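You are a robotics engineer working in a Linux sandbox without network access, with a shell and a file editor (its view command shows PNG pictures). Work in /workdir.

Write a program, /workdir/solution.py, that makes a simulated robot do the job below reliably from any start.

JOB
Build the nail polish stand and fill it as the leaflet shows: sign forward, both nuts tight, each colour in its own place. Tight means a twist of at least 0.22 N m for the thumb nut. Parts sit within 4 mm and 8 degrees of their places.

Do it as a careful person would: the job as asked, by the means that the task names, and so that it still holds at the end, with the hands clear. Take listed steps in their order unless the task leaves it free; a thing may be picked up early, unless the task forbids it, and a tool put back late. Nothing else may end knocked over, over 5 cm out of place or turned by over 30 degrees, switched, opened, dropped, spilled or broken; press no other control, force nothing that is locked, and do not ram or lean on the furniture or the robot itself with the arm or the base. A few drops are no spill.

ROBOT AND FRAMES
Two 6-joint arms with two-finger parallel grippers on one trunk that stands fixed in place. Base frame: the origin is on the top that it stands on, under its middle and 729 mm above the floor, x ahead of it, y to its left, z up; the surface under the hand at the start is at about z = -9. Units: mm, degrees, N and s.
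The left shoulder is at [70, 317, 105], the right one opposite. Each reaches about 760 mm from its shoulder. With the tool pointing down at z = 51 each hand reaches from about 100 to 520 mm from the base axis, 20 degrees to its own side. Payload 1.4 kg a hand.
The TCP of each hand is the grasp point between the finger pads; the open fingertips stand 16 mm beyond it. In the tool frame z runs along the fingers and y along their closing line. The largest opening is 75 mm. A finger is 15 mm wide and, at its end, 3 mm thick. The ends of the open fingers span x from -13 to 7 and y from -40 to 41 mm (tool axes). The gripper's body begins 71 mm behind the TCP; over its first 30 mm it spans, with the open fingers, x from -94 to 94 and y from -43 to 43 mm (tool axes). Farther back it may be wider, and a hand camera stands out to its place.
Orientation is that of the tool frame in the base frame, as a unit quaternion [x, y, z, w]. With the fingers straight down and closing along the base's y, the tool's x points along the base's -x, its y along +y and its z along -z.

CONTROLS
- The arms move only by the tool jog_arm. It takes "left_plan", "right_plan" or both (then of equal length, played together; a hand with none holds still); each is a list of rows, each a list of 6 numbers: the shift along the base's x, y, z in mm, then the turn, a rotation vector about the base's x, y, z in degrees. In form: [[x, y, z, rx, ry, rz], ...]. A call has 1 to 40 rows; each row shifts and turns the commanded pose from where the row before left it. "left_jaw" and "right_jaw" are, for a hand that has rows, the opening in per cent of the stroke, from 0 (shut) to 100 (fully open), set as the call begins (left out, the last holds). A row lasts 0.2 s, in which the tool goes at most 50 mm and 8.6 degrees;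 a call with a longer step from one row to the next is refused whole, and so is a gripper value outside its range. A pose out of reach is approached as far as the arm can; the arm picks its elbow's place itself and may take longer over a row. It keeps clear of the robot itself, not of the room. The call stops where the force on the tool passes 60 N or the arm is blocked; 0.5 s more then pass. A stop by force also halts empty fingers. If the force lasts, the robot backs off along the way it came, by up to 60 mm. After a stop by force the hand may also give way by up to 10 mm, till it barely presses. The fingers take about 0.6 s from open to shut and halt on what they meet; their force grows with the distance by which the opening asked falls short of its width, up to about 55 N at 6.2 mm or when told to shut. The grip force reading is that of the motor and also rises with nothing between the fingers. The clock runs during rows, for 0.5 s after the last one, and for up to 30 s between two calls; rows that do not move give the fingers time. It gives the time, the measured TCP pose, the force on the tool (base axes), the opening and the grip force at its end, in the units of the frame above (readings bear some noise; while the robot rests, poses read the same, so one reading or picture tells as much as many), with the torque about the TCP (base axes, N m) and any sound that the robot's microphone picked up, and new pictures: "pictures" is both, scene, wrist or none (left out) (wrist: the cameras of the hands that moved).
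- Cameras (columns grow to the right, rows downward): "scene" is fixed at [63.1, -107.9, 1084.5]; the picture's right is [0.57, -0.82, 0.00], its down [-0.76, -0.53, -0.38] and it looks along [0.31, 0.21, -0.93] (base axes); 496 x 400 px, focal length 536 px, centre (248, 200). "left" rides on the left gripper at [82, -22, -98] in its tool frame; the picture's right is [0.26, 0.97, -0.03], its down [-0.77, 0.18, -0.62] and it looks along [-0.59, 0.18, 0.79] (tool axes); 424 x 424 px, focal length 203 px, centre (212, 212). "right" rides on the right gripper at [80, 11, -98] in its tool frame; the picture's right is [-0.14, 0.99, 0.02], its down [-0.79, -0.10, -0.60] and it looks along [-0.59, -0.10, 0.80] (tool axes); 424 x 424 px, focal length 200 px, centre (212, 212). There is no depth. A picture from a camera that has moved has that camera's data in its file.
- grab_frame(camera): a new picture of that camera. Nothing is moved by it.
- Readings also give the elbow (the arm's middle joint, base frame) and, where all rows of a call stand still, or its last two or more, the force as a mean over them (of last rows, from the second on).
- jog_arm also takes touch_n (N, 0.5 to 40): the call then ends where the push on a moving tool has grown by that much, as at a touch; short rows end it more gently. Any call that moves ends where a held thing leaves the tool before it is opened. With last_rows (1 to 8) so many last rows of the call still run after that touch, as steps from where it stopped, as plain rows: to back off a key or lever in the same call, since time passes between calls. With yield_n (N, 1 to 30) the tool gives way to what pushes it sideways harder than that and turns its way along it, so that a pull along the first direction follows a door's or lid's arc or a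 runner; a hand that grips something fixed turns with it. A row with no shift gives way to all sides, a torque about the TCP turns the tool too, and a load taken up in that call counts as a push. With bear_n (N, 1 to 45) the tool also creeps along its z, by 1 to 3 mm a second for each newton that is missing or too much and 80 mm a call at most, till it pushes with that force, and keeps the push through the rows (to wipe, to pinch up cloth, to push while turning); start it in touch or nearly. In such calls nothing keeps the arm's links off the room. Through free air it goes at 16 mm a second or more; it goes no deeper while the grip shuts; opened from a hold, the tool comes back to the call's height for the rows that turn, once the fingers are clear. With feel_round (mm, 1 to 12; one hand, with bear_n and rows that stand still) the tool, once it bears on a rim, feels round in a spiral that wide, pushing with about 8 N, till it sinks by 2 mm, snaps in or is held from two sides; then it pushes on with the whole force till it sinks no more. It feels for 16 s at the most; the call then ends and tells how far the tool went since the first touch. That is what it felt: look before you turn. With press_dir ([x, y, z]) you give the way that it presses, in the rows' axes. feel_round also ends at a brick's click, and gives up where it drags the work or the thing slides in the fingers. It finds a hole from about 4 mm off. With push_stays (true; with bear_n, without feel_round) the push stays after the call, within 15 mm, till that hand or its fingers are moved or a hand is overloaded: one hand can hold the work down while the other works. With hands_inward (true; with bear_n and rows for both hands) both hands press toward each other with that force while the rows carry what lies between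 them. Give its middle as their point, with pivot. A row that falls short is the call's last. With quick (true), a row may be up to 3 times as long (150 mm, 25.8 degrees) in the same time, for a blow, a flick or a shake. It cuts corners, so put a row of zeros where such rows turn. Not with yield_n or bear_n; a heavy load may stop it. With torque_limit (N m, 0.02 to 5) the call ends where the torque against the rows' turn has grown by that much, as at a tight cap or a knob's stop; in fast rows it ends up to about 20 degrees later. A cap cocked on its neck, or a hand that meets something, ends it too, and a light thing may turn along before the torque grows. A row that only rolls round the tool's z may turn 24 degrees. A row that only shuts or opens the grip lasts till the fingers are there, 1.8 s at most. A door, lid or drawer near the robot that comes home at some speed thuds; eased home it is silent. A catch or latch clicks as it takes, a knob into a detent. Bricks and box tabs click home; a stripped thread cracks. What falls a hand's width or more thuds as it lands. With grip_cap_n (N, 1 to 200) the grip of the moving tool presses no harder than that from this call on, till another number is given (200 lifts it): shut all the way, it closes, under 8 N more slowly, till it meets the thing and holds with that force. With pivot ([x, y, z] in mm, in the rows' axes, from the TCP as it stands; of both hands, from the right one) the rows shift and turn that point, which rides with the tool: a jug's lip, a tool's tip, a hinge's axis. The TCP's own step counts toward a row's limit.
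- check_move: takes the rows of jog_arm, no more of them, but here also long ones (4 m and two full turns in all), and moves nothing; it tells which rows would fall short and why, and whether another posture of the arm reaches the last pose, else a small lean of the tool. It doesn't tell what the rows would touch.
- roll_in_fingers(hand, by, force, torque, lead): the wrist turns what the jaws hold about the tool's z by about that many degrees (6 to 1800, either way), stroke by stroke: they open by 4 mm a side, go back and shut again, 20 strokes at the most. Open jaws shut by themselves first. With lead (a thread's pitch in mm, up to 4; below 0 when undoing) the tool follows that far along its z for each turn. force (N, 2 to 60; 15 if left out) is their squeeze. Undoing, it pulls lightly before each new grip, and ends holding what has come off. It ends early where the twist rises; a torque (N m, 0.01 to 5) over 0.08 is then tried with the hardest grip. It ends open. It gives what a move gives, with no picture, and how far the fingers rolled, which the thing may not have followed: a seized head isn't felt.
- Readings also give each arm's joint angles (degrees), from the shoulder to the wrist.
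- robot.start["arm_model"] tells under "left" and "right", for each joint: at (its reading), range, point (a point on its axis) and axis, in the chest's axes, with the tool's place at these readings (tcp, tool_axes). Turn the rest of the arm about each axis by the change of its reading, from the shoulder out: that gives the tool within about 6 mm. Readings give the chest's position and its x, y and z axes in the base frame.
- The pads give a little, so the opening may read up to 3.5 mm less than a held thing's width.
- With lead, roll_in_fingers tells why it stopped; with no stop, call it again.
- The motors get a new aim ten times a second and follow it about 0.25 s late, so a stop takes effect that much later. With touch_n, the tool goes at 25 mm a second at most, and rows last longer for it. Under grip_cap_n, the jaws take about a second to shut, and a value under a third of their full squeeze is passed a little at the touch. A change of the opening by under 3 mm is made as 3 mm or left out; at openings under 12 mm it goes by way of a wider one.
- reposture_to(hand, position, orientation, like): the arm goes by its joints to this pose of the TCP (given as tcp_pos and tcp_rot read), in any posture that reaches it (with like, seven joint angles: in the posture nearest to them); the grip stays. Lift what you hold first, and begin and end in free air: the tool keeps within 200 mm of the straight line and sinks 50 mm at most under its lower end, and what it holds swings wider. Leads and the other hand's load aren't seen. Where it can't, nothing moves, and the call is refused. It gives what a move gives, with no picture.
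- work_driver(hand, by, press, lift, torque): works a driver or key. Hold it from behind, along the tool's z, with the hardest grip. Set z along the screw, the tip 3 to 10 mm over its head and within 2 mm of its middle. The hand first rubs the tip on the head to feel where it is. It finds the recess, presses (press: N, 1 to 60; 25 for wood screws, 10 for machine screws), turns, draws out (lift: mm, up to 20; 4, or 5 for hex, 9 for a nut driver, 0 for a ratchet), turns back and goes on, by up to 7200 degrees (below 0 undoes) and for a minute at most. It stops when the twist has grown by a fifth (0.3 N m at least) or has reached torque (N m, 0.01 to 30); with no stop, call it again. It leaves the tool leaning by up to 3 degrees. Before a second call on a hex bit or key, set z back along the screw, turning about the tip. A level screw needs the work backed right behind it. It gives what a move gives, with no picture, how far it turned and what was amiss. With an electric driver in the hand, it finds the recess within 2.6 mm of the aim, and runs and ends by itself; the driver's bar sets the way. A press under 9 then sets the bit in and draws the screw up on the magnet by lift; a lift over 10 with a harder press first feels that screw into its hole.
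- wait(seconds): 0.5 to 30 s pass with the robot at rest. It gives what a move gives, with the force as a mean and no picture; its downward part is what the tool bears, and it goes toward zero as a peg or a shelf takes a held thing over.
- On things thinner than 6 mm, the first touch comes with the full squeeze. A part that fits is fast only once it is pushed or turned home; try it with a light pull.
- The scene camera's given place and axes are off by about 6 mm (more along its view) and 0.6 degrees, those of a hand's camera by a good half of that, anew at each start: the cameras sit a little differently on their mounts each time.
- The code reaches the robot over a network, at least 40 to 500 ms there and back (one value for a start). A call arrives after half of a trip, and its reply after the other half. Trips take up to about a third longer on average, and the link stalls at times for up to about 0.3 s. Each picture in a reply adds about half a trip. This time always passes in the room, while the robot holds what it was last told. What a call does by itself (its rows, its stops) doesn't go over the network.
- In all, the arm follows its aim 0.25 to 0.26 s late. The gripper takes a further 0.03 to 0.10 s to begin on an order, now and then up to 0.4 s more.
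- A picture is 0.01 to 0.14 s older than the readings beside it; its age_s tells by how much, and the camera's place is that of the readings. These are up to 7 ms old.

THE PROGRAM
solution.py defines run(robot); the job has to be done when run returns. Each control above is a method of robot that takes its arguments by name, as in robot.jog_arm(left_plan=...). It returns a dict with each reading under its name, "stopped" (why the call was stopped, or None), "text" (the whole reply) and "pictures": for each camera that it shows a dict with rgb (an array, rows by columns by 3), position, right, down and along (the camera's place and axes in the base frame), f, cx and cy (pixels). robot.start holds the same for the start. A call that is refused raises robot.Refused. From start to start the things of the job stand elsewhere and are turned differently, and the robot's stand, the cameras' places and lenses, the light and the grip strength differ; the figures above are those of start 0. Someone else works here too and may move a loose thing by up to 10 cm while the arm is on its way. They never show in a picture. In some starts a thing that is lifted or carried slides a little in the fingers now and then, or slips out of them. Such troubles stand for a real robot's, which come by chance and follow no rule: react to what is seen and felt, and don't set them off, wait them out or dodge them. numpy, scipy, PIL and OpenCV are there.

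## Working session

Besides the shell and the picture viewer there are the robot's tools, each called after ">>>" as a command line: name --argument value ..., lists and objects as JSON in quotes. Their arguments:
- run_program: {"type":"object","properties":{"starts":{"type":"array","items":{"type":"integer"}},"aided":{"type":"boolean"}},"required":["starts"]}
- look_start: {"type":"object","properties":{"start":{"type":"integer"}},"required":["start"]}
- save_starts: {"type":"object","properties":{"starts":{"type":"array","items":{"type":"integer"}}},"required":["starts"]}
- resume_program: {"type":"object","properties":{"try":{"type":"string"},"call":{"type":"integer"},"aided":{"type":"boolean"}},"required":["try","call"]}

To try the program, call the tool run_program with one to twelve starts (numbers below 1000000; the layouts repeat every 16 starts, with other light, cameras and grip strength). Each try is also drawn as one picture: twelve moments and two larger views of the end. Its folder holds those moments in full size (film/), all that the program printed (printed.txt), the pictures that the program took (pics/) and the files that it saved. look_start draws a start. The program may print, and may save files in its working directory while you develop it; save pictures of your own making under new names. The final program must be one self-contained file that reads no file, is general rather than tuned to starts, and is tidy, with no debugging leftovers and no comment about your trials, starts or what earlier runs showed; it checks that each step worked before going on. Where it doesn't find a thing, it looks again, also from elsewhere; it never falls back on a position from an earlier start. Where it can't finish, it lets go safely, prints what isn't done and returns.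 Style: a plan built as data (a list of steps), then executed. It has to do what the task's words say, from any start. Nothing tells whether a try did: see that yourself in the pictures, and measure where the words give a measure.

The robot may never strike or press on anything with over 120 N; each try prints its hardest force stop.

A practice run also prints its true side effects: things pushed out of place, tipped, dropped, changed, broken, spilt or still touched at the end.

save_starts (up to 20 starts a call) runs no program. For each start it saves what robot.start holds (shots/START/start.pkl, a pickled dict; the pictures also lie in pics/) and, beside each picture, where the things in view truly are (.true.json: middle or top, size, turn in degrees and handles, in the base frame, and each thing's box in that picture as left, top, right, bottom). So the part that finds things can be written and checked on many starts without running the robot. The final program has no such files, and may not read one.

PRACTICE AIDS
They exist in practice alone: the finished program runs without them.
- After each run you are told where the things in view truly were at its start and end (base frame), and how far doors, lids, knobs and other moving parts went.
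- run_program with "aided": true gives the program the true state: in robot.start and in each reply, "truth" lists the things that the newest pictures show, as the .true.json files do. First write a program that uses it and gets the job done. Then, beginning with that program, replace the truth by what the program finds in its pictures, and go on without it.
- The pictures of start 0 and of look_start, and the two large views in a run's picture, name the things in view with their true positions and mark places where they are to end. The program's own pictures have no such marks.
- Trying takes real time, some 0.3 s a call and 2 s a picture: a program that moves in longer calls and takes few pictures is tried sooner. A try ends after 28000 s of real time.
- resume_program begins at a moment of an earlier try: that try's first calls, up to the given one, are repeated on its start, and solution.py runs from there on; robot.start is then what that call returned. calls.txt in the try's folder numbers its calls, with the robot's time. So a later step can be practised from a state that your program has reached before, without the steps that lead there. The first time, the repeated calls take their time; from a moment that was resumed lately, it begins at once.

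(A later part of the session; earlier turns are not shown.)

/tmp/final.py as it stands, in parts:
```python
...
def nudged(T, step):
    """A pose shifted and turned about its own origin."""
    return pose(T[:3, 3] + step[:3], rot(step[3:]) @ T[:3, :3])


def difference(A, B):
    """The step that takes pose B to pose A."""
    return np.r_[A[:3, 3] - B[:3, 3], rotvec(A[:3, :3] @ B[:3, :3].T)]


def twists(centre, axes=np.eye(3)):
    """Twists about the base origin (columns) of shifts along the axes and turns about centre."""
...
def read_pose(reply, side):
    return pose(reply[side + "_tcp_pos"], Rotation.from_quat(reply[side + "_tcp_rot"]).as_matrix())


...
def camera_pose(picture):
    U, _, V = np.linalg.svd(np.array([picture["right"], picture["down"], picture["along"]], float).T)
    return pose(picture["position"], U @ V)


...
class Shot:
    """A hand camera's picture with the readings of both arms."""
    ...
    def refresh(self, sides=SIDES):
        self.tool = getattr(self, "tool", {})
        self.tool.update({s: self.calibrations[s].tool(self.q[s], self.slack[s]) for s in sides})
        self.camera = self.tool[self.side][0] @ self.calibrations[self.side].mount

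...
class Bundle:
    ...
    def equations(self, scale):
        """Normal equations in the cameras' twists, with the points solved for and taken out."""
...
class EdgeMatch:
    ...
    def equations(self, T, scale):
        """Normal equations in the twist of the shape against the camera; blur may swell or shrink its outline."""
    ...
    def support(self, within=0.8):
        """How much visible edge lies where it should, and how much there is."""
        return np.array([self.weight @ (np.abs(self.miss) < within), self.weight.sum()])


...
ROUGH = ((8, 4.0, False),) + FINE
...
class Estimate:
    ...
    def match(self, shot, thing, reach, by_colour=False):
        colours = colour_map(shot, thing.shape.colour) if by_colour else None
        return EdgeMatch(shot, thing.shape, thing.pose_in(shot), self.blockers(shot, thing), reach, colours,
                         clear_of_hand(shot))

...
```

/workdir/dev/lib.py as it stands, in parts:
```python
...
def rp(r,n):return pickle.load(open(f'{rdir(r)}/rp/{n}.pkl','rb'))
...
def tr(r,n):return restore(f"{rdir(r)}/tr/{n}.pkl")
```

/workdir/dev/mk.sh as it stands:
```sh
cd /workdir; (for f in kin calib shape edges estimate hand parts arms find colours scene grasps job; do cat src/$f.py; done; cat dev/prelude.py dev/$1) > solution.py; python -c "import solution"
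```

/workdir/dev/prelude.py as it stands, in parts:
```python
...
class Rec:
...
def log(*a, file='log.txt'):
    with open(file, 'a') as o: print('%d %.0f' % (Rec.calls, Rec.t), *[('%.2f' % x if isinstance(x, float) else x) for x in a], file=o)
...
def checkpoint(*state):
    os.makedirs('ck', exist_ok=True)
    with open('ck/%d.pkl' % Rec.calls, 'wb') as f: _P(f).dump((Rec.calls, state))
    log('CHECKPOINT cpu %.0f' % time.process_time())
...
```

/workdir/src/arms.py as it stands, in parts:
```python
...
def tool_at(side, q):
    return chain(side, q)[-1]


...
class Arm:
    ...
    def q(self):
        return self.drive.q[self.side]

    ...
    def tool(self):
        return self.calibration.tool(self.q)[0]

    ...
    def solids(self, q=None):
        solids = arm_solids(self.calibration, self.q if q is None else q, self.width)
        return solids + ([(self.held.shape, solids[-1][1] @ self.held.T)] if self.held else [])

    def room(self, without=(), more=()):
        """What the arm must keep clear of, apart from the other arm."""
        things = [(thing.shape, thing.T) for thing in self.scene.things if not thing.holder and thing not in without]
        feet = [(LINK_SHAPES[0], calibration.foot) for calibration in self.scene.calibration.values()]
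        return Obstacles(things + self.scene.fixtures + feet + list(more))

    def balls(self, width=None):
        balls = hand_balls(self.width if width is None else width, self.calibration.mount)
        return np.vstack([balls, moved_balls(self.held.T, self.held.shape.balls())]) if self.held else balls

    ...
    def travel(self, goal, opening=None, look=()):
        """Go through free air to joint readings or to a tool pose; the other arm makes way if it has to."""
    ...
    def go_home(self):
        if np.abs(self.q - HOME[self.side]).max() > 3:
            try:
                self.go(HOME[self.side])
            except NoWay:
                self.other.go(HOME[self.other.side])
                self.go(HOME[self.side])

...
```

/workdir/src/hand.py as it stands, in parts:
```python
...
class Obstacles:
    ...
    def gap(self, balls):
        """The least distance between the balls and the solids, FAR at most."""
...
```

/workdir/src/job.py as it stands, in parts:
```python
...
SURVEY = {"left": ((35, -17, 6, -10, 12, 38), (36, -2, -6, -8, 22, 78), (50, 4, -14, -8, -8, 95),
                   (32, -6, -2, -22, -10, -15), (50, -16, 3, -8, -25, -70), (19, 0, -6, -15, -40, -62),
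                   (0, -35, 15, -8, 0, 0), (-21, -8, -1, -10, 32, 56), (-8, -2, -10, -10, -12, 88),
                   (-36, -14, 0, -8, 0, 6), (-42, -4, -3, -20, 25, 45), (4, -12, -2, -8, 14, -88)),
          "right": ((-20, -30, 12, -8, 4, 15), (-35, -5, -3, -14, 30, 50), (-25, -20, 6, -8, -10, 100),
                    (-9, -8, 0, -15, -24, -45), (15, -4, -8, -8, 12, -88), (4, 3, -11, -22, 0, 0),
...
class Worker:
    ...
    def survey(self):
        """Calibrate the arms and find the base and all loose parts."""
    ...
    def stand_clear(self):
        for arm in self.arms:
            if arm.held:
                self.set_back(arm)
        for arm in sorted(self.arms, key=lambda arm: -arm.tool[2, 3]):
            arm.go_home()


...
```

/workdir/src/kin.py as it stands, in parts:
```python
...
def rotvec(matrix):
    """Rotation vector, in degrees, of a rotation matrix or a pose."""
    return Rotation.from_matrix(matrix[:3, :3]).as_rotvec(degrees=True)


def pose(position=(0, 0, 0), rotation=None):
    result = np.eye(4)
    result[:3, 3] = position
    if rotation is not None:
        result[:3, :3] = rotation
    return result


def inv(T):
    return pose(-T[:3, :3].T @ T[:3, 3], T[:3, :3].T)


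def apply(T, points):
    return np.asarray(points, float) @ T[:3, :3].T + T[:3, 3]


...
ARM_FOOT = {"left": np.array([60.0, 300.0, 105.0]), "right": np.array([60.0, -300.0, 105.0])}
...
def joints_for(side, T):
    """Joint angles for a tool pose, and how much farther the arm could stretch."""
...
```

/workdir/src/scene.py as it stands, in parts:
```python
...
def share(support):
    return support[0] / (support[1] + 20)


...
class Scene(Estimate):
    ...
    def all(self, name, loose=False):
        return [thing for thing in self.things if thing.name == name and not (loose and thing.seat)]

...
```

View /workdir/v/a.png

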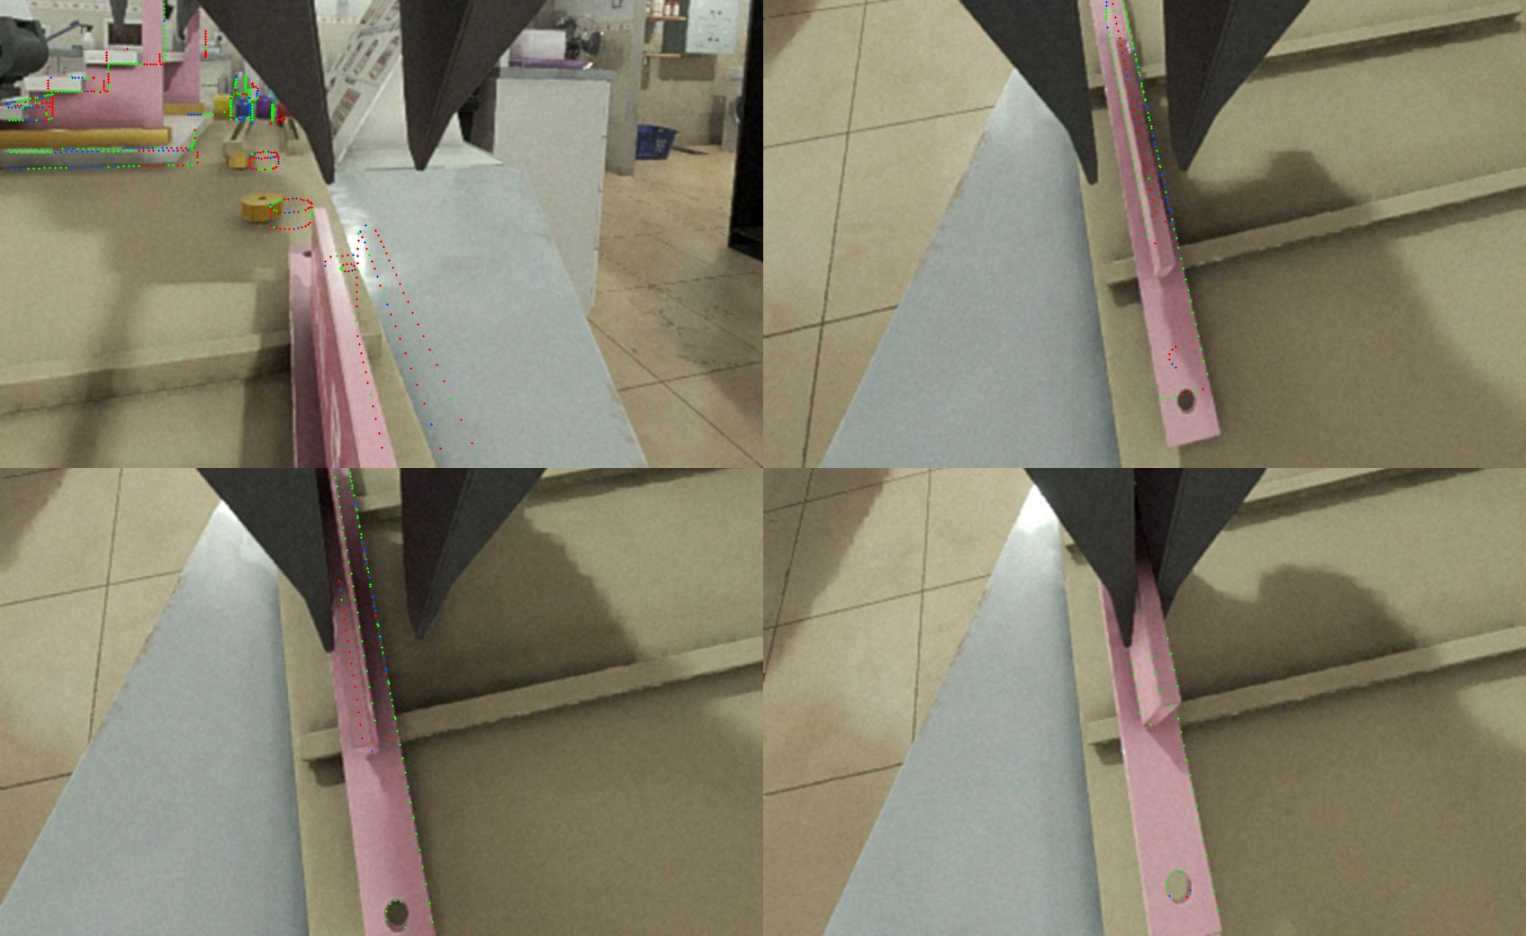

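```bash
cd /workdir/dev; sed -n 1,108p ../src/calib.py; grep -A22 -E '^#(216|240|228) ' ../runs/035_start206/replies.txt | grep -e '^#' -e right_ | grep -v -e width -e finger
```

```text
# ---------------------------------------------------------------- where the hands truly are

SIDES = ("left", "right")
OTHER = {"left": "right", "right": "left"}
LINK_MASSES = ((1, (0, 0, 130), 1.47), (2, (120, 0, 55), 0.98), (3, (55, 0, -60), 0.47),
               (4, (0, 0, -35), 0.4), (5, (0, 0, -90), 0.6))
READING_WEIGHTS = np.array([0.25, 0.25, 0.25, 0.7, 0.7, 0.7])
# The joint errors that the calibration leaves, and the share of them that outlasts a small move.
SLACK_SIGMA = np.array([0.3, 0.2, 0.15, 0.17, 0.18, 0.2])
SLACK_KEPT = np.array([0.85, 0.95, 0.95, 0.9, 0.7, 0.6])


def cross(a, b):
    a, b = np.asarray(a, float), np.asarray(b, float)
    return a[..., [1, 2, 0]] * b[..., [2, 0, 1]] - a[..., [2, 0, 1]] * b[..., [1, 2, 0]]


def nudged(T, step):
    """A pose shifted and turned about its own origin."""
    return pose(T[:3, 3] + step[:3], rot(step[3:]) @ T[:3, :3])


def difference(A, B):
    """The step that takes pose B to pose A."""
    return np.r_[A[:3, 3] - B[:3, 3], rotvec(A[:3, :3] @ B[:3, :3].T)]


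def twists(centre, axes=np.eye(3)):
    """Twists about the base origin (columns) of shifts along the axes and turns about centre."""
    J = np.zeros((6, 6))
    J[:3, :3] = axes
    J[3:, 3:] = np.radians(axes)
    J[:3, 3:] = cross(centre, J[3:, 3:].T).T
    return J


def read_pose(reply, side):
    return pose(reply[side + "_tcp_pos"], Rotation.from_quat(reply[side + "_tcp_rot"]).as_matrix())


def read_joints(reply, side):
    """The joint angles that best agree with their own readings and with the tool's."""
    q = (np.delete(reply[side + "_joint angles"], 2) - JOINT_ZERO) * JOINT_SIGN[side]
    T = chain(side, q)[-1]
    J = np.array([difference(chain(side, q + turn)[-1], T) for turn in np.eye(6)]).T * READING_WEIGHTS[:, None]
    return q + np.linalg.solve(J.T @ J + np.eye(6), J.T @ (difference(read_pose(reply, side), T) * READING_WEIGHTS))


def camera_pose(picture):
    U, _, V = np.linalg.svd(np.array([picture["right"], picture["down"], picture["along"]], float).T)
    return pose(picture["position"], U @ V)


class Calibration:
    """An arm's errors: joint zeros, sag and play under its own weight, its foot and its camera's mount."""

    SIGMA = np.array([1.0, 1.0, 1.0, 2.5, 2.5, 2.5, 0.03, 0.04, 0.15, 0.25, 0.12, 0.12, 0.12, 0.08,
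                      10, 10, 10, 0.3, 0.3, 0.1, 3, 3, 3, 0.25, 0.25, 0.25])

    def __init__(self, side, start):
        self.side = side
        self.joint = np.r_[np.zeros(6), 0.055, 0.06, 0.38, 0.45, 0.15, 0.15, 0.15, 0.07]
        self.foot = pose(ARM_FOOT[side])
        self.mount = inv(read_pose(start, side)) @ camera_pose(start["pictures"][side])
        self.slack = np.zeros(6)

    def step(self, change):
        self.joint = self.joint + change[:14]
        self.foot = nudged(self.foot, change[14:20])
        self.mount = nudged(self.mount, change[20:])

    def _terms(self, q):
        frames = chain(self.side, q)
        points = np.array([F[:3, 3] for F in frames[:6]])
        axes = np.array([F[:3, :3] @ axis for F, axis in zip(frames, JOINT_AXES)])
        torque = np.zeros(6)
        for link, centre, mass in LINK_MASSES:
            lever = apply(frames[link], centre) - points[:link + 1]
            torque[:link + 1] += (cross(lever, -0.00981 * mass * EZ) * axes[:link + 1]).sum(1)
        basis = np.hstack([np.eye(6), np.diag(torque)[:, 1:5], np.diag(np.tanh(torque / 0.1))[:, 1:5]])
        return basis, np.radians(np.vstack([cross(points, axes).T, axes.T]))

    def tool(self, q, slack=None):
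        """The true tool pose at these joint readings, and its twists by the joint, foot and slack terms."""
        basis, screws = self._terms(q)
        true = q + basis @ self.joint + (self.slack if slack is None else slack)
        T = self.foot @ pose(-ARM_FOOT[self.side]) @ chain(self.side, true)[-1]
        return T, np.hstack([screws @ basis, twists(self.foot[:3, 3]), screws])

    def frames(self, q):
        """The true poses of the links and of the tool."""
        true = q + self._terms(q)[0] @ self.joint
        return self.foot @ pose(-ARM_FOOT[self.side]) @ np.array(chain(self.side, true))

    def roughly_for(self, T):
        """About the joint readings at which the tool has this pose, and their margin to the limits."""
        true, spare = joints_for(self.side, pose(ARM_FOOT[self.side]) @ inv(self.foot) @ T)
        q = true - self.joint[:6]
        return q, min(spare, (q - JOINT_LOW).min(), (JOINT_HIGH - q).min())

    def readings_for(self, T):
        """The joint readings at which the tool truly has this pose."""
        q = self.roughly_for(T)[0]
        return q + self.joint[:6] - self._terms(q)[0] @ self.joint - self.slack * SLACK_KEPT


#216 jog_arm {'right_plan': 19, 'right_jaw': 34.666666666666664, 'pictures': 'wrist'}
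right_tcp_pos: [519.6, -116.1, 92.9]
right_tcp_rot: [0.728, -0.598, -0.248, -0.226]
right_force: [-8.3, 0.0, -2.4]
right_torque: [-0.03, -0.01, -0.04]
right_joint angles: [13.6, 52.6, 0.0, 37.8, 85.1, 50.9, -86.0]
right_elbow: [283.0, -245.9, 265.0]
#218 jog_arm {'left_plan': 22}
#228 jog_arm {'left_plan': 21}
right_tcp_pos: [263.2, -336.5, 261.8]
right_tcp_rot: [0.085, 0.949, -0.027, 0.304]
right_force: [-0.1, 0.9, -0.7]
right_torque: [-0.02, 0.01, 0.0]
right_joint angles: [-10.1, -28.0, 0.0, 96.7, 75.8, 90.1, 0.1]
right_elbow: [-41.9, -281.9, 337.9]
#230 jog_arm {'right_plan': 18, 'pictures': 'wrist'}
#240 jog_arm {'right_plan': 16, 'right_jaw': 34.666666666666664, 'pictures': 'wrist'}
right_tcp_pos: [512.2, -128.2, 86.9]
right_tcp_rot: [0.628, 0.768, 0.082, -0.094]
right_force: [-5.0, -1.5, -1.5]
right_torque: [-0.04, -0.03, 0.05]
right_joint angles: [10.8, 51.4, 0.0, 42.8, 85.4, 75.7, 89.5]
right_elbow: [281.8, -256.9, 270.1]
#242 jog_arm {'right_plan': 5}
```

```bash
cd /workdir/dev; cat > m7.py <<'E'
from lib import *
np.set_printoptions(precision=2,suppress=True,linewidth=200)
def freefit(E,s,starts):
    s.refresh();C0=s.camera.copy();best=[]
    things=[t for t in E.things if not t.holder]
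    for d in starts:
        s.camera=nudged(C0,d)
        for reach,scale,_ in ROUGH:
            ms=[(t,m) for t in things for m in [E.match(s,t,reach)] if len(m.points)>3]
            for _ in range(3):
                H=np.eye(6)*.01;g=np.zeros(6)
                for t,m in ms:
                    J=-twists(s.camera[:3,3]);c,sl=m.equations(t.T,scale);H+=J.T@c@J;g+=J.T@sl
                s.camera=nudged(s.camera,-np.linalg.solve(H,g))
        best.append((share(sum(m.support() for t,m in ms)),s.camera.copy()))
    return C0,sorted(best,key=lambda b:-b[0])
if __name__=='__main__':
  for n in sys.argv[2:]:
    E,S,t,sig=tr(sys.argv[1],n);s=S[0];c=E.calibration[s.side]
    C0,b=freefit(E,s,[np.r_[x,y,0,0,0,0] for x in (-14,-7,0,7,14) for y in (-7,0,7)])
    print(n,s.q[s.side],'slack',s.slack[s.side],'joint',c.joint)
    for sh,C in b[:3]:
        T=lambda C:joints_for(s.side,pose(ARM_FOOT[s.side])@inv(c.foot)@C@inv(c.mount))[0]
        print(round(sh,2),difference(C,C0),'dq',T(C)-T(C0))
E
python m7.py 035_206 216 240 244
```

```text
216 [ 13.6   52.63 -52.17  -4.87  39.06  86.  ] slack [ 0.01 -0.   -0.    0.   -0.01 -0.  ] joint [ 0.49 -0.42  0.13 -6.78  1.2  -0.29  0.07  0.07  0.57  0.29  0.14  0.15  0.23  0.15]
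0.77 [13.19 -7.68 -6.07  0.09  0.51 -1.11] dq [ -1.28   8.6  -15.05   7.05   0.23   0.19]
0.73 [12.69 -7.18 -4.92  0.02  0.37 -1.12] dq [ -1.19   7.99 -14.09   6.51   0.11   0.07]
0.67 [ 3.09 -1.54  0.79 -0.18 -0.74 -1.64] dq [-0.19  0.12 -0.24 -1.67 -0.62 -1.77]
240 [ 10.83  51.45 -47.2   -4.62  14.31 -89.48] slack [-0. -0. -0. -0.  0.  0.] joint [ 0.51 -0.46  0.19 -6.77  1.18 -0.33  0.07  0.06  0.56  0.38  0.14  0.15  0.23  0.15]
0.76 [15.66 -6.42 -2.31 -0.52  0.25 -0.8 ] dq [ -1.01   6.86 -12.61   6.17  -0.45   0.27]
0.58 [12.9   8.58 -5.13 -2.43  0.05 -0.62] dq [  0.87   7.63 -14.52   7.13  -2.51  -1.28]
0.56 [12.33 13.27 -0.29 -2.41  0.01 -0.65] dq [  1.41   9.09 -18.49   9.47  -2.54  -1.86]
244 [  8.88  45.19 -25.91 -22.69  16.1  -87.28] slack [ 0.    0.01  0.    0.   -0.   -0.  ] joint [ 0.51 -0.47  0.2  -6.77  1.18 -0.33  0.07  0.06  0.56  0.38  0.14  0.15  0.23  0.15]
0.69 [-13.68 -12.02  -0.41   2.38  -3.05   0.4 ] dq [-1.33 -4.81  9.83 -7.98  2.15  1.39]
0.64 [-20.05  -1.53  23.08  -2.66  -7.56  -0.17] dq [ 0.47 -9.4   9.53 -7.1  -3.94  0.17]
0.62 [-23.31   6.16  30.63  -3.52  -7.97  -0.4 ] dq [  1.6  -10.43   9.03  -6.06  -5.2   -0.95]
```

```bash
cd /workdir/dev; cat > m8.py <<'E'
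from lib import *
np.set_printoptions(precision=1,suppress=True,linewidth=200)
r=sys.argv[1];side=sys.argv[2]
E,S,t,sig=tr(r,sys.argv[3]);c=E.calibration[side];print(c.foot[:3,3],rotvec(c.foot))
for q in list(SURVEY[side])+[(13.6,52.63,-52.17,-4.87,39.06,86.),(10.83,51.45,-47.2,-4.62,14.31,-89.48),(8.88,45.19,-25.91,-22.69,16.1,-87.28)]:
    q=np.array(q,float);print(q,difference(c.tool(q)[0],tool_at(side,q)))
d=rp(r,216);print({k:v for k,v in d['pictures']['right'].items() if k!='rgb'})
print(d['text'][:300])
E
python m8.py 035_206 right 216; grep -E '^(216|240|242|244) ' ../runs/035_start206/friction.txt;  grep -A22 -E '^#(216|218|240|242) ' ../runs/035_start206/replies.txt | grep -e '^#' -e right_j -e right_tcp_p -e time
```

```text
[  56.6 -301.2  105.2] [-0.3 -0.6  0. ]
[-20. -30.  12.  -8.   4.  15.] [18.3 -3.2  7.9 -1.2 -6.2  0.8]
[-35.  -5.  -3. -14.  30.  50.] [16.  -8.1  8.6 -2.6 -5.4  0.7]
[-25. -20.   6.  -8. -10. 100.] [17.1 -3.9  9.6 -1.5 -6.2  0.8]
[ -9.  -8.   0. -15. -24. -45.] [19.7  2.7  7.2  0.2 -6.2  0.9]
[ 15.  -4.  -8.  -8.  12. -88.] [13.1 10.4  8.9  2.1 -5.5  0.6]
[  4.   3. -11. -22.   0.   0.] [16.9  8.1  8.7  1.2 -5.6  0.9]
[-18. -10.   2.  -8.  40.  78.] [16.7 -2.1  8.  -1.1 -6.   0.6]
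[ 35. -26.   9.  -8.  -6. -16.] [10.8 17.6  6.2  3.9 -4.4  0.9]
[ 40.  -3.  -4. -15. -35. -60.] [ 8.8 20.   5.   4.3 -3.9  0.9]
[ 26.  -4.  -2. -27.  13.  20.] [11.1 14.2  8.9  2.8 -4.7  0.9]
[22. -2. -9. -8. -5. 75.] [14.4 14.5  6.1  2.9 -5.1  0.7]
[ 45. -11.  -2. -10.  -2.  -5.] [ 7.5 20.5  4.6  4.4 -3.5  0.8]
[ 13.6  52.6 -52.2  -4.9  39.1  86. ] [16.8 10.7  0.4  1.8 -5.2  0.4]
[ 10.8  51.5 -47.2  -4.6  14.3 -89.5] [17.3  9.7 -0.4  1.6 -5.5  0.3]
[  8.9  45.2 -25.9 -22.7  16.1 -87.3] [16.3  8.3  0.9  1.5 -5.5  0.3]
{'position': array([ 518.9, -240.2,  115.8]), 'right': array([-1.,  0.,  0.]), 'down': array([0. , 0.1, 1. ]), 'along': array([ 0. ,  1. , -0.1]), 'f': 232.7, 'cx': 212.0, 'cy': 212.0, 'age_s': 0.09}
time_s: 537.8
left_tcp_pos: [284.3, 253.3, 143.3]
left_tcp_rot: [0.59, 0.725, -0.233, 0.27]
left_force: [0.1, -0.9, -1.0]
left_torque: [0.09, -0.01, 0.02]
left_width: 60.2
left_finger_force: 0.1
left_joint angles: [-8.1, -13.2, 0.0, 115.0, 76.5, 48.3, -85.7]
left_elbow: [20.0, 294.0, 361.9]
right_tc
216 538 fr r 13.60 52.63 -52.17 -4.87 39.06 86.00 -0.07 0.31 0.58 -0.25 0.75 0.25 -1.00 1.00 -1.00 1.00 1.00 1.00 0.30 0.08 1.36 -0.37 0.25 0.05 -7.11 6.42 -8.69 7.32 6.33 18.89
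240 612 fr r 10.83 51.45 -47.20 -4.62 14.31 -89.48 0.25 0.81 -0.78 0.20 0.46 -0.59 1.00 1.00 -1.00 1.00 1.00 -1.00 -0.22 0.51 -0.48 -0.05 0.29 0.14 3.52 13.55 -9.10 1.51 2.44 -15.12
242 615 fr r 9.66 43.37 -30.78 -16.08 16.08 -88.11 -0.15 0.35 1.16 -0.71 0.26 0.19 -1.00 1.00 1.00 -1.00 1.00 1.00 0.09 -0.29 0.63 -0.29 -0.10 0.14 -0.49 0.53 1.06 -1.16 0.41 0.50
244 618 fr r 8.88 45.19 -25.91 -22.69 16.10 -87.28 -0.16 0.22 1.57 -0.78 0.32 0.30 -1.00 1.00 1.00 -1.00 1.00 1.00 0.03 -0.28 0.70 -0.20 0.00 0.18 -0.32 0.80 2.14 -2.83 0.01 0.43
#216 jog_arm {'right_plan': 19, 'right_jaw': 34.666666666666664, 'pictures': 'wrist'}
time_s: 537.8
right_tcp_pos: [519.6, -116.1, 92.9]
right_joint angles: [13.6, 52.6, 0.0, 37.8, 85.1, 50.9, -86.0]
#218 jog_arm {'left_plan': 22}
time_s: 545.5
right_tcp_pos: [519.6, -115.8, 93.3]
right_joint angles: [13.6, 52.6, 0.0, 37.8, 85.1, 50.9, -85.9]
#220 jog_arm {'right_plan': 20}
time_s: 551.2
#240 jog_arm {'right_plan': 16, 'right_jaw': 34.666666666666664, 'pictures': 'wrist'}
time_s: 611.6
right_tcp_pos: [512.2, -128.2, 86.9]
right_joint angles: [10.8, 51.4, 0.0, 42.8, 85.4, 75.7, 89.5]
#242 jog_arm {'right_plan': 5}
time_s: 614.9
right_tcp_pos: [503.9, -134.9, 80.8]
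right_joint angles: [9.7, 43.4, 0.0, 59.2, 73.9, 73.9, 88.1]
#244 jog_arm {'right_plan': 8, 'pictures': 'wrist'}
time_s: 618.1
```

```bash
cd /workdir/dev; cat > m9.py <<'E'
import re,glob,numpy as np
np.set_printoptions(precision=1,suppress=True,linewidth=200)
rows=[]
for f in sorted(glob.glob('/workdir/runs/03[345]*/log.txt')):
    if '189' in f:continue
    L=open(f).read().split('\n');q=None
    for l in L:
        m=re.match(r'(\d+) \d+ travel (\w+) \[(.*)\]',l)
        if m:q=np.array(m[3].split(),float);n0=int(m[1]);side=m[2];al='';continue
        if 'ALIGN' in l:al=l.split('ALIGN')[1]
        m=re.match(r'(\d+) \d+ (track|LOST) (\w+) \[(.*)\] (\S+) (\S+)',l)
        if m and q is not None:
            d=np.array(m[4].split(),float);rows.append((f[14:26],m[1],side,m[2],m[3],q,d,m[5],al));q=None
print(len(rows))
for r in sorted(rows,key=lambda r:r[5][2]):
    if r[5][2]<-36 and r[4]in('sign','shelf','side','nut'):print(*r)
E
python m9.py | cut -c1-170 | head -50
```

```text
1382
035_start205 294 right track sign [  8.1  55.3 -55.7  -9.6  42.7  75.2] [ 5.2  3.3 -0.6  0.1  0.2  0.6] 0.82 
034_start180 83 right track side [ 30.5  55.5 -54.7 -43.1  39.8  37.5] [-1.1  0.3 -0.3 -0.4  0.5  0.2] 0.72 
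033_start165 79 right track side [ 31.   53.5 -53.5 -39.4  36.6  34.3] [-0.7  0.5 -0.3 -0.   0.3 -0. ] 0.82 
034_start181 80 right track side [ 31.1  53.3 -53.1 -39.6  36.4  34. ] [-0.7 -0.9  0.2 -0.3  0.5  0.1] 0.78 
035_start206 216 right LOST sign [ 13.9  52.7 -50.8  -5.2  39.3  86. ] [0. 0. 0. 0. 0. 0.] 0.48  right [0.52 0.49 0.43 0.44 0.43] 301.67
035_start187 28 right track side [ 39.5  48.7 -50.1 -30.8  24.5  29.4] [-0.4 -1.2  0.6 -0.5  0.1 -0.1] 0.88 
034_start185 184 left track shelf [-55.8  56.8 -50.1 -45.  -15.9 -20.9] [-0.2  0.5  0.3 -0.1  0.3  0.1] 0.89 
033_start171 28 right track side [ 39.6  48.5 -49.7 -31.1  24.4  29.4] [ 0.1 -0.5  0.4 -0.4  0.2  0.1] 0.86 
035_start192 175 left track shelf [-42.5  56.4 -49.  -42.5 -22.7 -32.8] [-0.5 -0.1 -0.4 -0.   0.2  0. ] 0.93 
033_start176 177 left track shelf [-42.5  56.4 -48.9 -42.6 -22.5 -33.1] [-1.1  1.1  0.4  0.1  0.5  0.2] 0.88 
035_start188 80 right track side [ 37.4  53.  -48.3 -41.9  30.6  32.1] [-0.7 -0.3  0.5  0.2  0.1  0.1] 0.87 
033_start161 96 right track side [ 33.3  53.7 -48.2 -48.   46.2  41.5] [-0.2  0.9 -0.1  0.3  0.1  0. ] 0.91 
035_start188 28 right track side [ 43.4  51.2 -48.  -35.3  28.4  35.6] [-0.7 -1.3  0.2 -0.4  0.5  0. ] 0.92 
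033_start168 28 right track side [ 45.9  50.8 -47.8 -44.4  32.3  32. ] [-0.1 -0.1 -0.1  0.2 -0.1 -0.1] 0.90 
034_start177 85 right track side [ 33.4  53.6 -47.7 -48.6  46.1  41.3] [-0.2 -0.4 -0.2 -0.5  0.3  0.1] 0.82 
035_start206 240 right track sign [ 10.6  52.  -47.7  -4.7  14.6 -89.3] [-11.   -4.5  -0.2   1.6  -3.    0.7] 0.66 
033_start175 77 right track side [ 36.9  49.9 -47.6 -48.9  32.5  30.5] [-0.1  0.6  0.5 -0.8  0.7  0.5] 0.82 
034_start186 122 right track side [ 34.9  51.5 -47.4 -41.5  38.1  35.4] [-0.8 -0.5  0.2 -0.2  0.2  0. ] 0.81 
034_start184 28 right track side [ 46.   50.4 -47.4 -44.6  32.2  32.1] [-0.6 -0.6 -0.3 -0.1  0.2 -0. ] 0.93 
035_start191 77 right track side [ 36.9  49.7 -47.1 -49.3  32.5  30.7] [0.1 1.6 0.3 0.  0.5 0.4] 0.90  right [0.68 0.74] 437.75
035_start200 28 right track side [ 46.   50.5 -47.1 -44.9  32.3  32. ] [-0.3 -0.8  0.2 -0.4  0.2  0. ] 0.87 
033_start168 77 right track side [ 38.3  55.1 -47.  -50.3  39.9  36.2] [-0.3  1.2 -0.1  0.4  0.1 -0.1] 0.88 
035_start200 78 right track side [ 38.1  55.2 -46.9 -50.5  40.   36.1] [-0.8 -0.7  0.5 -0.3  0.2  0.1] 0.77 
035_start196 83 right track side [ 29.   52.4 -46.9 -41.6  37.6  42.4] [-0.3  0.6 -0.1  0.3  0.   0.1] 0.88 
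033_start176 203 right track sign [  1.2  54.6 -46.8  -8.6  55.4  90.2] [-0.6 -0.9 -0.5  0.2  0.9  0.1] 0.90 
033_start164 76 right track side [ 28.9  52.3 -46.7 -41.7  37.8  42.4] [-0.4  0.2 -0.   0.1  0.2  0. ] 0.82 
035_start192 229 right track sign [  1.2  54.2 -45.7  -9.3  55.9  90.3] [-0.2  0.5 -0.5 -0.   0.5  0. ] 0.84 
034_start190 234 left track sign [-57.3  50.7 -45.6 -37.5 -25.1 -30.7] [-1.6 -3.4 -1.1  0.1  0.5  0.1] 0.87 
034_start179 51 right track side [ 36.8  51.8 -45.1 -46.7  48.5  40.7] [-0.7  0.4  0.3  0.2 -0.2 -0.1] 0.81 
033_start163 77 right track side [ 36.8  51.5 -44.5 -47.2  48.5  40.3] [-1.1  0.3  0.4  0.3  0.1 -0.2] 0.83 
035_start195 159 right track side [ 36.8  51.5 -44.3 -47.6  48.5  40.1] [-0.8 -0.3  0.6  0.3 -0.1 -0.2] 0.85 
034_start183 79 right track side [ 42.2  51.1 -44.1 -60.5  34.9  22. ] [ 0.5  0.2 -0.1  0.   0.2  0.3] 0.92 
033_start167 253 right LOST side [ 41.9  51.2 -44.  -60.7  35.2  22.2] [0. 0. 0. 0. 0. 0.] 0.55 
035_start205 172 left track shelf [-48.5  53.9 -43.7 -44.9 -17.1 -19.3] [-1.   0.4  0.5  0.   0.3  0.2] 0.92 
033_start164 28 right track side [ 34.4  46.6 -42.6 -36.5  25.8  37. ] [-1.1  0.1  0.6  0.   0.1  0. ] 0.87 
034_start178 78 right track side [ 42.5  50.1 -42.6 -51.4  30.5  28.3] [-0.7 -1.1  0.7 -0.4  0.3  0. ] 0.80 
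035_start199 79 right track side [ 41.5  50.4 -42.6 -55.3  33.4  25.7] [-0.3  0.5  0.   0.2  0.1  0. ] 0.85 
034_start180 28 right track side [ 34.3  46.6 -42.6 -36.6  25.9  37. ] [-1.5 -1.   0.8 -0.3  0.5  0.1] 0.74 
035_start196 28 right track side [ 34.3  46.3 -42.  -37.1  26.2  37.1] [-1.1 -1.   0.5 -0.2  0.1 -0.1] 0.91 
034_start184 79 right track side [ 38.1  52.9 -41.9 -59.   42.7  32.5] [-0.3  1.1  0.5  0.1  0.1  0.1] 0.88 
035_start193 81 right track side [ 32.3  50.6 -41.9 -50.4  46.8  42.7] [ 0.3  0.9 -0.2 -0.   0.1  0.2] 0.87 
034_start185 208 right track sign [  8.9  45.4 -41.9 -13.   24.1  71.7] [ 0.2  0.5 -0.4  0.2  0.4  0.1] 0.93 
034_start183 28 right track side [ 45.4  46.5 -41.8 -43.2  27.1  28.7] [-0.1 -0.   0.1  0.4 -0.  -0. ] 0.87 
033_start167 249 left track side [ -54.8   37.4  -41.8  -27.2  -18.1 -105.4] [-0.7  0.9  0.7  1.1  0.1 -0.3] 0.57 
035_start199 28 right track side [ 45.3  46.4 -41.6 -43.4  27.2  28.7] [-0.2  0.1  0.3  0.3  0.1  0.1] 0.83 
033_start167 28 right track side [ 45.5  45.8 -40.7 -44.   27.   28.8] [ 0.5  0.6 -0.4  0.2  0.1  0. ] 0.91 
035_start187 239 right track nut [ 47.3  27.6 -40.7 -38.8  14.9 -14.3] [ 0.9 -0.1 -1.  -0.   1.   0.1] 0.80 
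034_start190 212 right track sign [ 16.7  45.4 -40.5 -12.2  13.5  84.4] [-0.6  0.   0.1 -0.5  0.1 -0.6] 0.61  right [0.49 0.47 0.53 0.35 0.52] 170.04
033_start165 255 left track nut [ -50.1   49.3  -40.5  -23.4  -16.6 -106.8] [-0.1  0.  -0.1 -0.2 -0.1  0. ] 0.89 
```

```bash
cd /workdir/dev; cat > m10.py <<'E'
from m7 import *
for r,ref,ns in (('035_206',240,(216,222,230,232,240,244,260)),('035_205',294,(294,)),('034_190',212,(212,215,216,217))):
  E=tr(r,ref)[0];print(r,E.calibration['right'].joint,E.calibration['right'].foot[:3,3],np.sqrt(np.diag(E.covariance)[32:38]))
  for n in ns:
    try:d=rp(r,n)
    except Exception:continue
    if 'right' not in d['pictures']:continue
    s=Shot(d,'right',E.calibration);c=E.calibration[s.side]
    C0,b=freefit(E,s,[np.r_[x,y,z,0,0,0] for x in (-14,-7,0,7,14) for y in (-7,0,7) for z in (0,-5)])
    for sh,C in b[:1]:print(n,s.q[s.side],round(sh,2),difference(C,C0),d['pictures']['right']['age_s'],difference(camera_pose(d['pictures']['right']),read_pose(d,'right')@c.mount)[:3])
E
python m10.py
```

```text
035_206 [ 0.51 -0.46  0.19 -6.77  1.18 -0.33  0.07  0.06  0.56  0.38  0.14  0.15  0.23  0.15] [  56.81 -301.17  105.2 ] [0.17 0.22 0.38 0.25 0.07 0.12]
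216 [ 13.6   52.63 -52.17  -4.87  39.06  86.  ] 0.8 [13.79 -8.16 -5.82  0.14  0.46 -1.05] 0.09 [-1.38 -0.23 -3.61]
222 [ 34.69  25.2   -0.31 -34.   -25.82  71.89] 0.78 [-0.17 -1.19  0.68 -0.08 -0.05 -0.03] 0.098 [ 0.06 -3.12 -2.22]
230 [  2.62  38.07 -20.01 -27.71  24.5   82.63] 0.77 [ 0.98 -3.09 -0.11  0.1  -0.13 -0.27] 0.089 [-1.33 -0.84 -3.57]
232 [ 32.51  13.79  -7.28 -22.27  -8.99  81.48] 0.74 [ 0.54  0.47  0.68  0.02  0.07 -0.02] 0.099 [ 0.14 -2.29 -2.7 ]
240 [ 10.83  51.45 -47.2   -4.62  14.31 -89.48] 0.76 [15.66 -6.42 -2.31 -0.52  0.25 -0.8 ] 0.093 [ 0.79  2.95 -2.24]
244 [  8.88  45.19 -25.91 -22.69  16.1  -87.28] 0.64 [  3.95 -10.48   1.48   1.98  -5.06  -0.56] 0.117 [ 0.75  3.07 -2.07]
260 [ 32.91  39.9  -24.09  -8.58  17.4  -82.2 ] 0.69 [ 0.1   5.69 -5.18 -1.24 -0.78 -1.53] 0.09 [-0.85  2.75 -2.4 ]
035_205 [-1.12 -0.26 -0.03  2.89  2.6   5.22  0.04  0.07  0.42  0.47  0.15  0.15  0.16  0.11] [  72.49 -299.02  100.19] [0.16 0.21 0.37 0.25 0.07 0.12]
294 [  8.19  54.98 -55.51 -10.19  42.39  74.79] 0.85 [-7.03  3.94 -0.71  0.05  0.15  0.49] 0.027 [ -2.05 -10.01  -0.59]
034_190 [ 0.42 -0.24  0.24 -6.64  1.14 -0.34  0.05  0.07  0.25  0.35  0.15  0.15  0.15  0.16] [  55.28 -301.23  107.4 ] [0.13 0.18 0.3  0.2  0.07 0.12]
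212 [ 16.62  45.04 -40.28 -12.5   13.32  84.48] 0.6 [11.45 -6.56 15.37 -2.39  0.1  -0.67] 0.125 [-1.24 -2.37  5.87]
215 [ 17.74  44.86 -29.5  -22.37  12.72  83.62] 0.63 [ 5.05 -5.47  6.92 -1.19  0.17 -0.78] 0.111 [-1.26 -2.18  6.02]
```

```bash
cd /workdir/dev; cat > m11.py <<'E'
from m7 import *
np.set_printoptions(precision=1,suppress=True,linewidth=200)
for r,n in (('034_180',83),('034_181',80),('035_187',28),('034_185',184),('035_192',175),('035_188',80),('034_177',85),('034_186',122),('034_184',28),('035_191',77),('035_192',229),('034_190',234),('034_179',51),('034_183',79),('035_205',172),('034_178',78),('034_185',208)):
    E,S,t,sig=tr(r,n);s=S[0];c=E.calibration[s.side]
    C0,b=freefit(E,s,[np.r_[x,y,0,0,0,0] for x in (-7,0,7) for y in (-5,0,5)])
    for sh,C in b[:1]:print(r,n,s.side,c.joint[:6],c.foot[:3,3]-ARM_FOOT[s.side],s.q[s.side],round(sh,2),difference(C,C0))
E
python m11.py | sed 's/  */ /g'
```

```text
034_180 83 right [-0.3 0.2 -0.4 0.5 1.7 -0.6] [-0.6 -2.9 -1.6] [ 30.3 55.1 -55.4 -43.1 40. 37.7] 0.72 [-0.3 1.2 -0.1 -0. -0.2 0.2]
034_181 80 right [-0.1 0.3 -0.6 -0.9 -1.9 0.2] [-2.2 0.6 -2.2] [ 31.1 52.3 -53.3 -40. 36. 34. ] 0.75 [-0.5 0. 1.3 -0.1 -0.2 0.2]
035_187 28 right [ 0.3 -0.1 0.3 -2.5 0.4 2.1] [-2.5 -2.3 1.8] [ 39.7 47.1 -49.3 -31.4 24.4 29.2] 0.85 [-0.1 -0.1 -0.5 0. -0.1 0.1]
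034_185 184 left [ 0. 0.1 -0.4 -0.1 -0.9 1.4] [-0.6 2.3 -3.2] [-55.7 56.9 -51.3 -44.2 -15.7 -20.8] 0.86 [ 0.9 0. 0.4 0. -0.1 0.1]
035_192 175 left [ 0.5 0.8 0.2 0.1 -3.3 0.7] [ 3.5 3.1 -3.1] [-42.7 55.2 -48.3 -43.1 -22.8 -32.9] 0.82 [ 1.7 0. 0.2 -0.1 0.3 -0.1]
035_188 80 right [-0.4 -0.7 -0.3 -4.3 2.1 -0.5] [-2.5 -1. 0.9] [ 37.4 51.8 -47.2 -43.5 30.5 32.2] 0.87 [-0.1 0.4 0.6 -0.2 -0. 0.2]
034_177 85 right [ 0.3 -0.3 0. -2.7 0.4 -4.9] [-3.9 -1.4 2. ] [ 33.5 52. -46.2 -49.5 45.7 41.6] 0.79 [-0.5 0.6 -0.4 0. -0.2 0.2]
034_186 122 right [-0.1 0.1 -0.4 -0.3 -0.8 2.8] [ 0.6 1.1 -1.1] [ 35. 51.4 -47.5 -41.1 38. 35.7] 0.87 [-0.1 -0.4 0.5 -0.3 0. -0.1]
034_184 28 right [-0.1 -0.2 0.2 -1.2 0.4 -1.4] [-3.9 -2. 0.6] [ 46.1 49. -46.7 -45.2 32.2 32.1] 0.9 [ 1.5 -1.4 0.7 0.1 -0.3 -0.2]
035_191 77 right [0.1 0. 0. 4. 0.1 0.3] [10.8 -0.8 -3. ] [ 36.8 48.9 -46.7 -49.3 32.4 30.8] 0.85 [-5.6 -1.5 0. -0.2 0.1 -0.1]
035_192 229 right [-0.3 0.2 0.5 -0.4 -0.1 -0.5] [-1.7 -1.8 -2.2] [ 1.5 52.2 -43.1 -10.4 55.3 90. ] 0.88 [ 0.2 -1.9 0.3 -0. -0.1 -0.2]
034_190 234 left [ 0.1 0. 0.2 -2.9 1.4 1.2] [ 6.3 1.8 -1.4] [-57.4 49.5 -45.2 -38.3 -25.5 -30.7] 0.77 [ 0.6 9.7 1.9 -0.6 -0.8 -0.3]
034_179 51 right [ 0.6 0.3 -0.2 -4.9 -0.7 -3.4] [-9.7 -1.5 0.3] [ 36.8 50.8 -45. -47.2 48.3 40.5] 0.81 [ 4. 0.7 -2. -0.1 0. 0.3]
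034_183 79 right [-0. 0.3 0.3 -1.1 0.9 1.1] [-7.7 -0.4 1. ] [ 42.1 50.2 -43.6 -60.4 34.3 22.1] 0.87 [-0.3 1.7 0.6 -0. -0.2 0.3]
035_205 172 left [-0. -0.4 -0.1 -3.2 0. -2.3] [-12.2 -1.7 0.9] [-48.7 53.1 -44.9 -44.2 -17.5 -18.9] 0.89 [ 1.6 0.5 -0.8 -0.1 -0.1 0. ]
034_178 78 right [-0.2 0.3 -0.4 1.2 1.4 1.8] [ 1.4 1.3 -1.7] [ 42. 50.1 -43.7 -50.8 31. 28.7] 0.83 [-1.1 1.3 1.2 -0.1 -0.3 0.1]
034_185 208 right [-0.3 0.1 0. 0.8 -0.1 -1.2] [ 1.5 -0.6 -3.4] [ 9. 44.8 -41.4 -13.6 24.2 71.8] 0.88 [-0.4 0.1 0.7 0. -0.4 0. ]
```

```bash
cd /workdir
cat > dev/e7.py <<'E'
def run(robot):
    r=Rec(robot);w=Worker(r);rng=np.random.default_rng(0)
    try:
        w.survey();checkpoint(w);E=w.scene
        P=np.vstack([apply(t.T,t.shape.solids[:4,:3]) for t in E.things if t.name!='bottle'])
        for a in w.arms:
            a.other.go_home();Q=[]
            for q3 in list(np.linspace(-64,-24,22))+list(np.linspace(-20,70,18)):
                best=(0,None)
                for _ in range(500):
                    q=rng.uniform((-70,-70,q3,-70,-45,-100),(70,60,q3,-5,45,100))
                    T=a.calibration.tool(q)[0];C=T@a.calibration.mount
                    if T[2,2]>-0.3 or T[2,3]<60:continue
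                    L=apply(inv(C),P);ok=(np.abs(L[:,:2]/np.maximum(L[:,2:],1)-(0,-0.42))<(0.8,0.45)).all(1)&(L[:,2]>60)
                    sc=(ok/np.maximum(np.linalg.norm(L,axis=1),220)).sum()
                    if sc>best[0] and a.gap(q,a.room(more=a.other.solids()),a.balls())>35:best=(sc,q)
                if best[1] is not None:Q.append(best[1])
            for q in Q:
                try:a.travel(q,look=[a.side]);log('POSE',a.side,q)
                except Failed as e:log('FAILED',e)
        w.stand_clear()
    except Exception: log(traceback.format_exc());print(traceback.format_exc()[-200:])
E
sh dev/mk.sh e7.py
```

```text
(no output)
```

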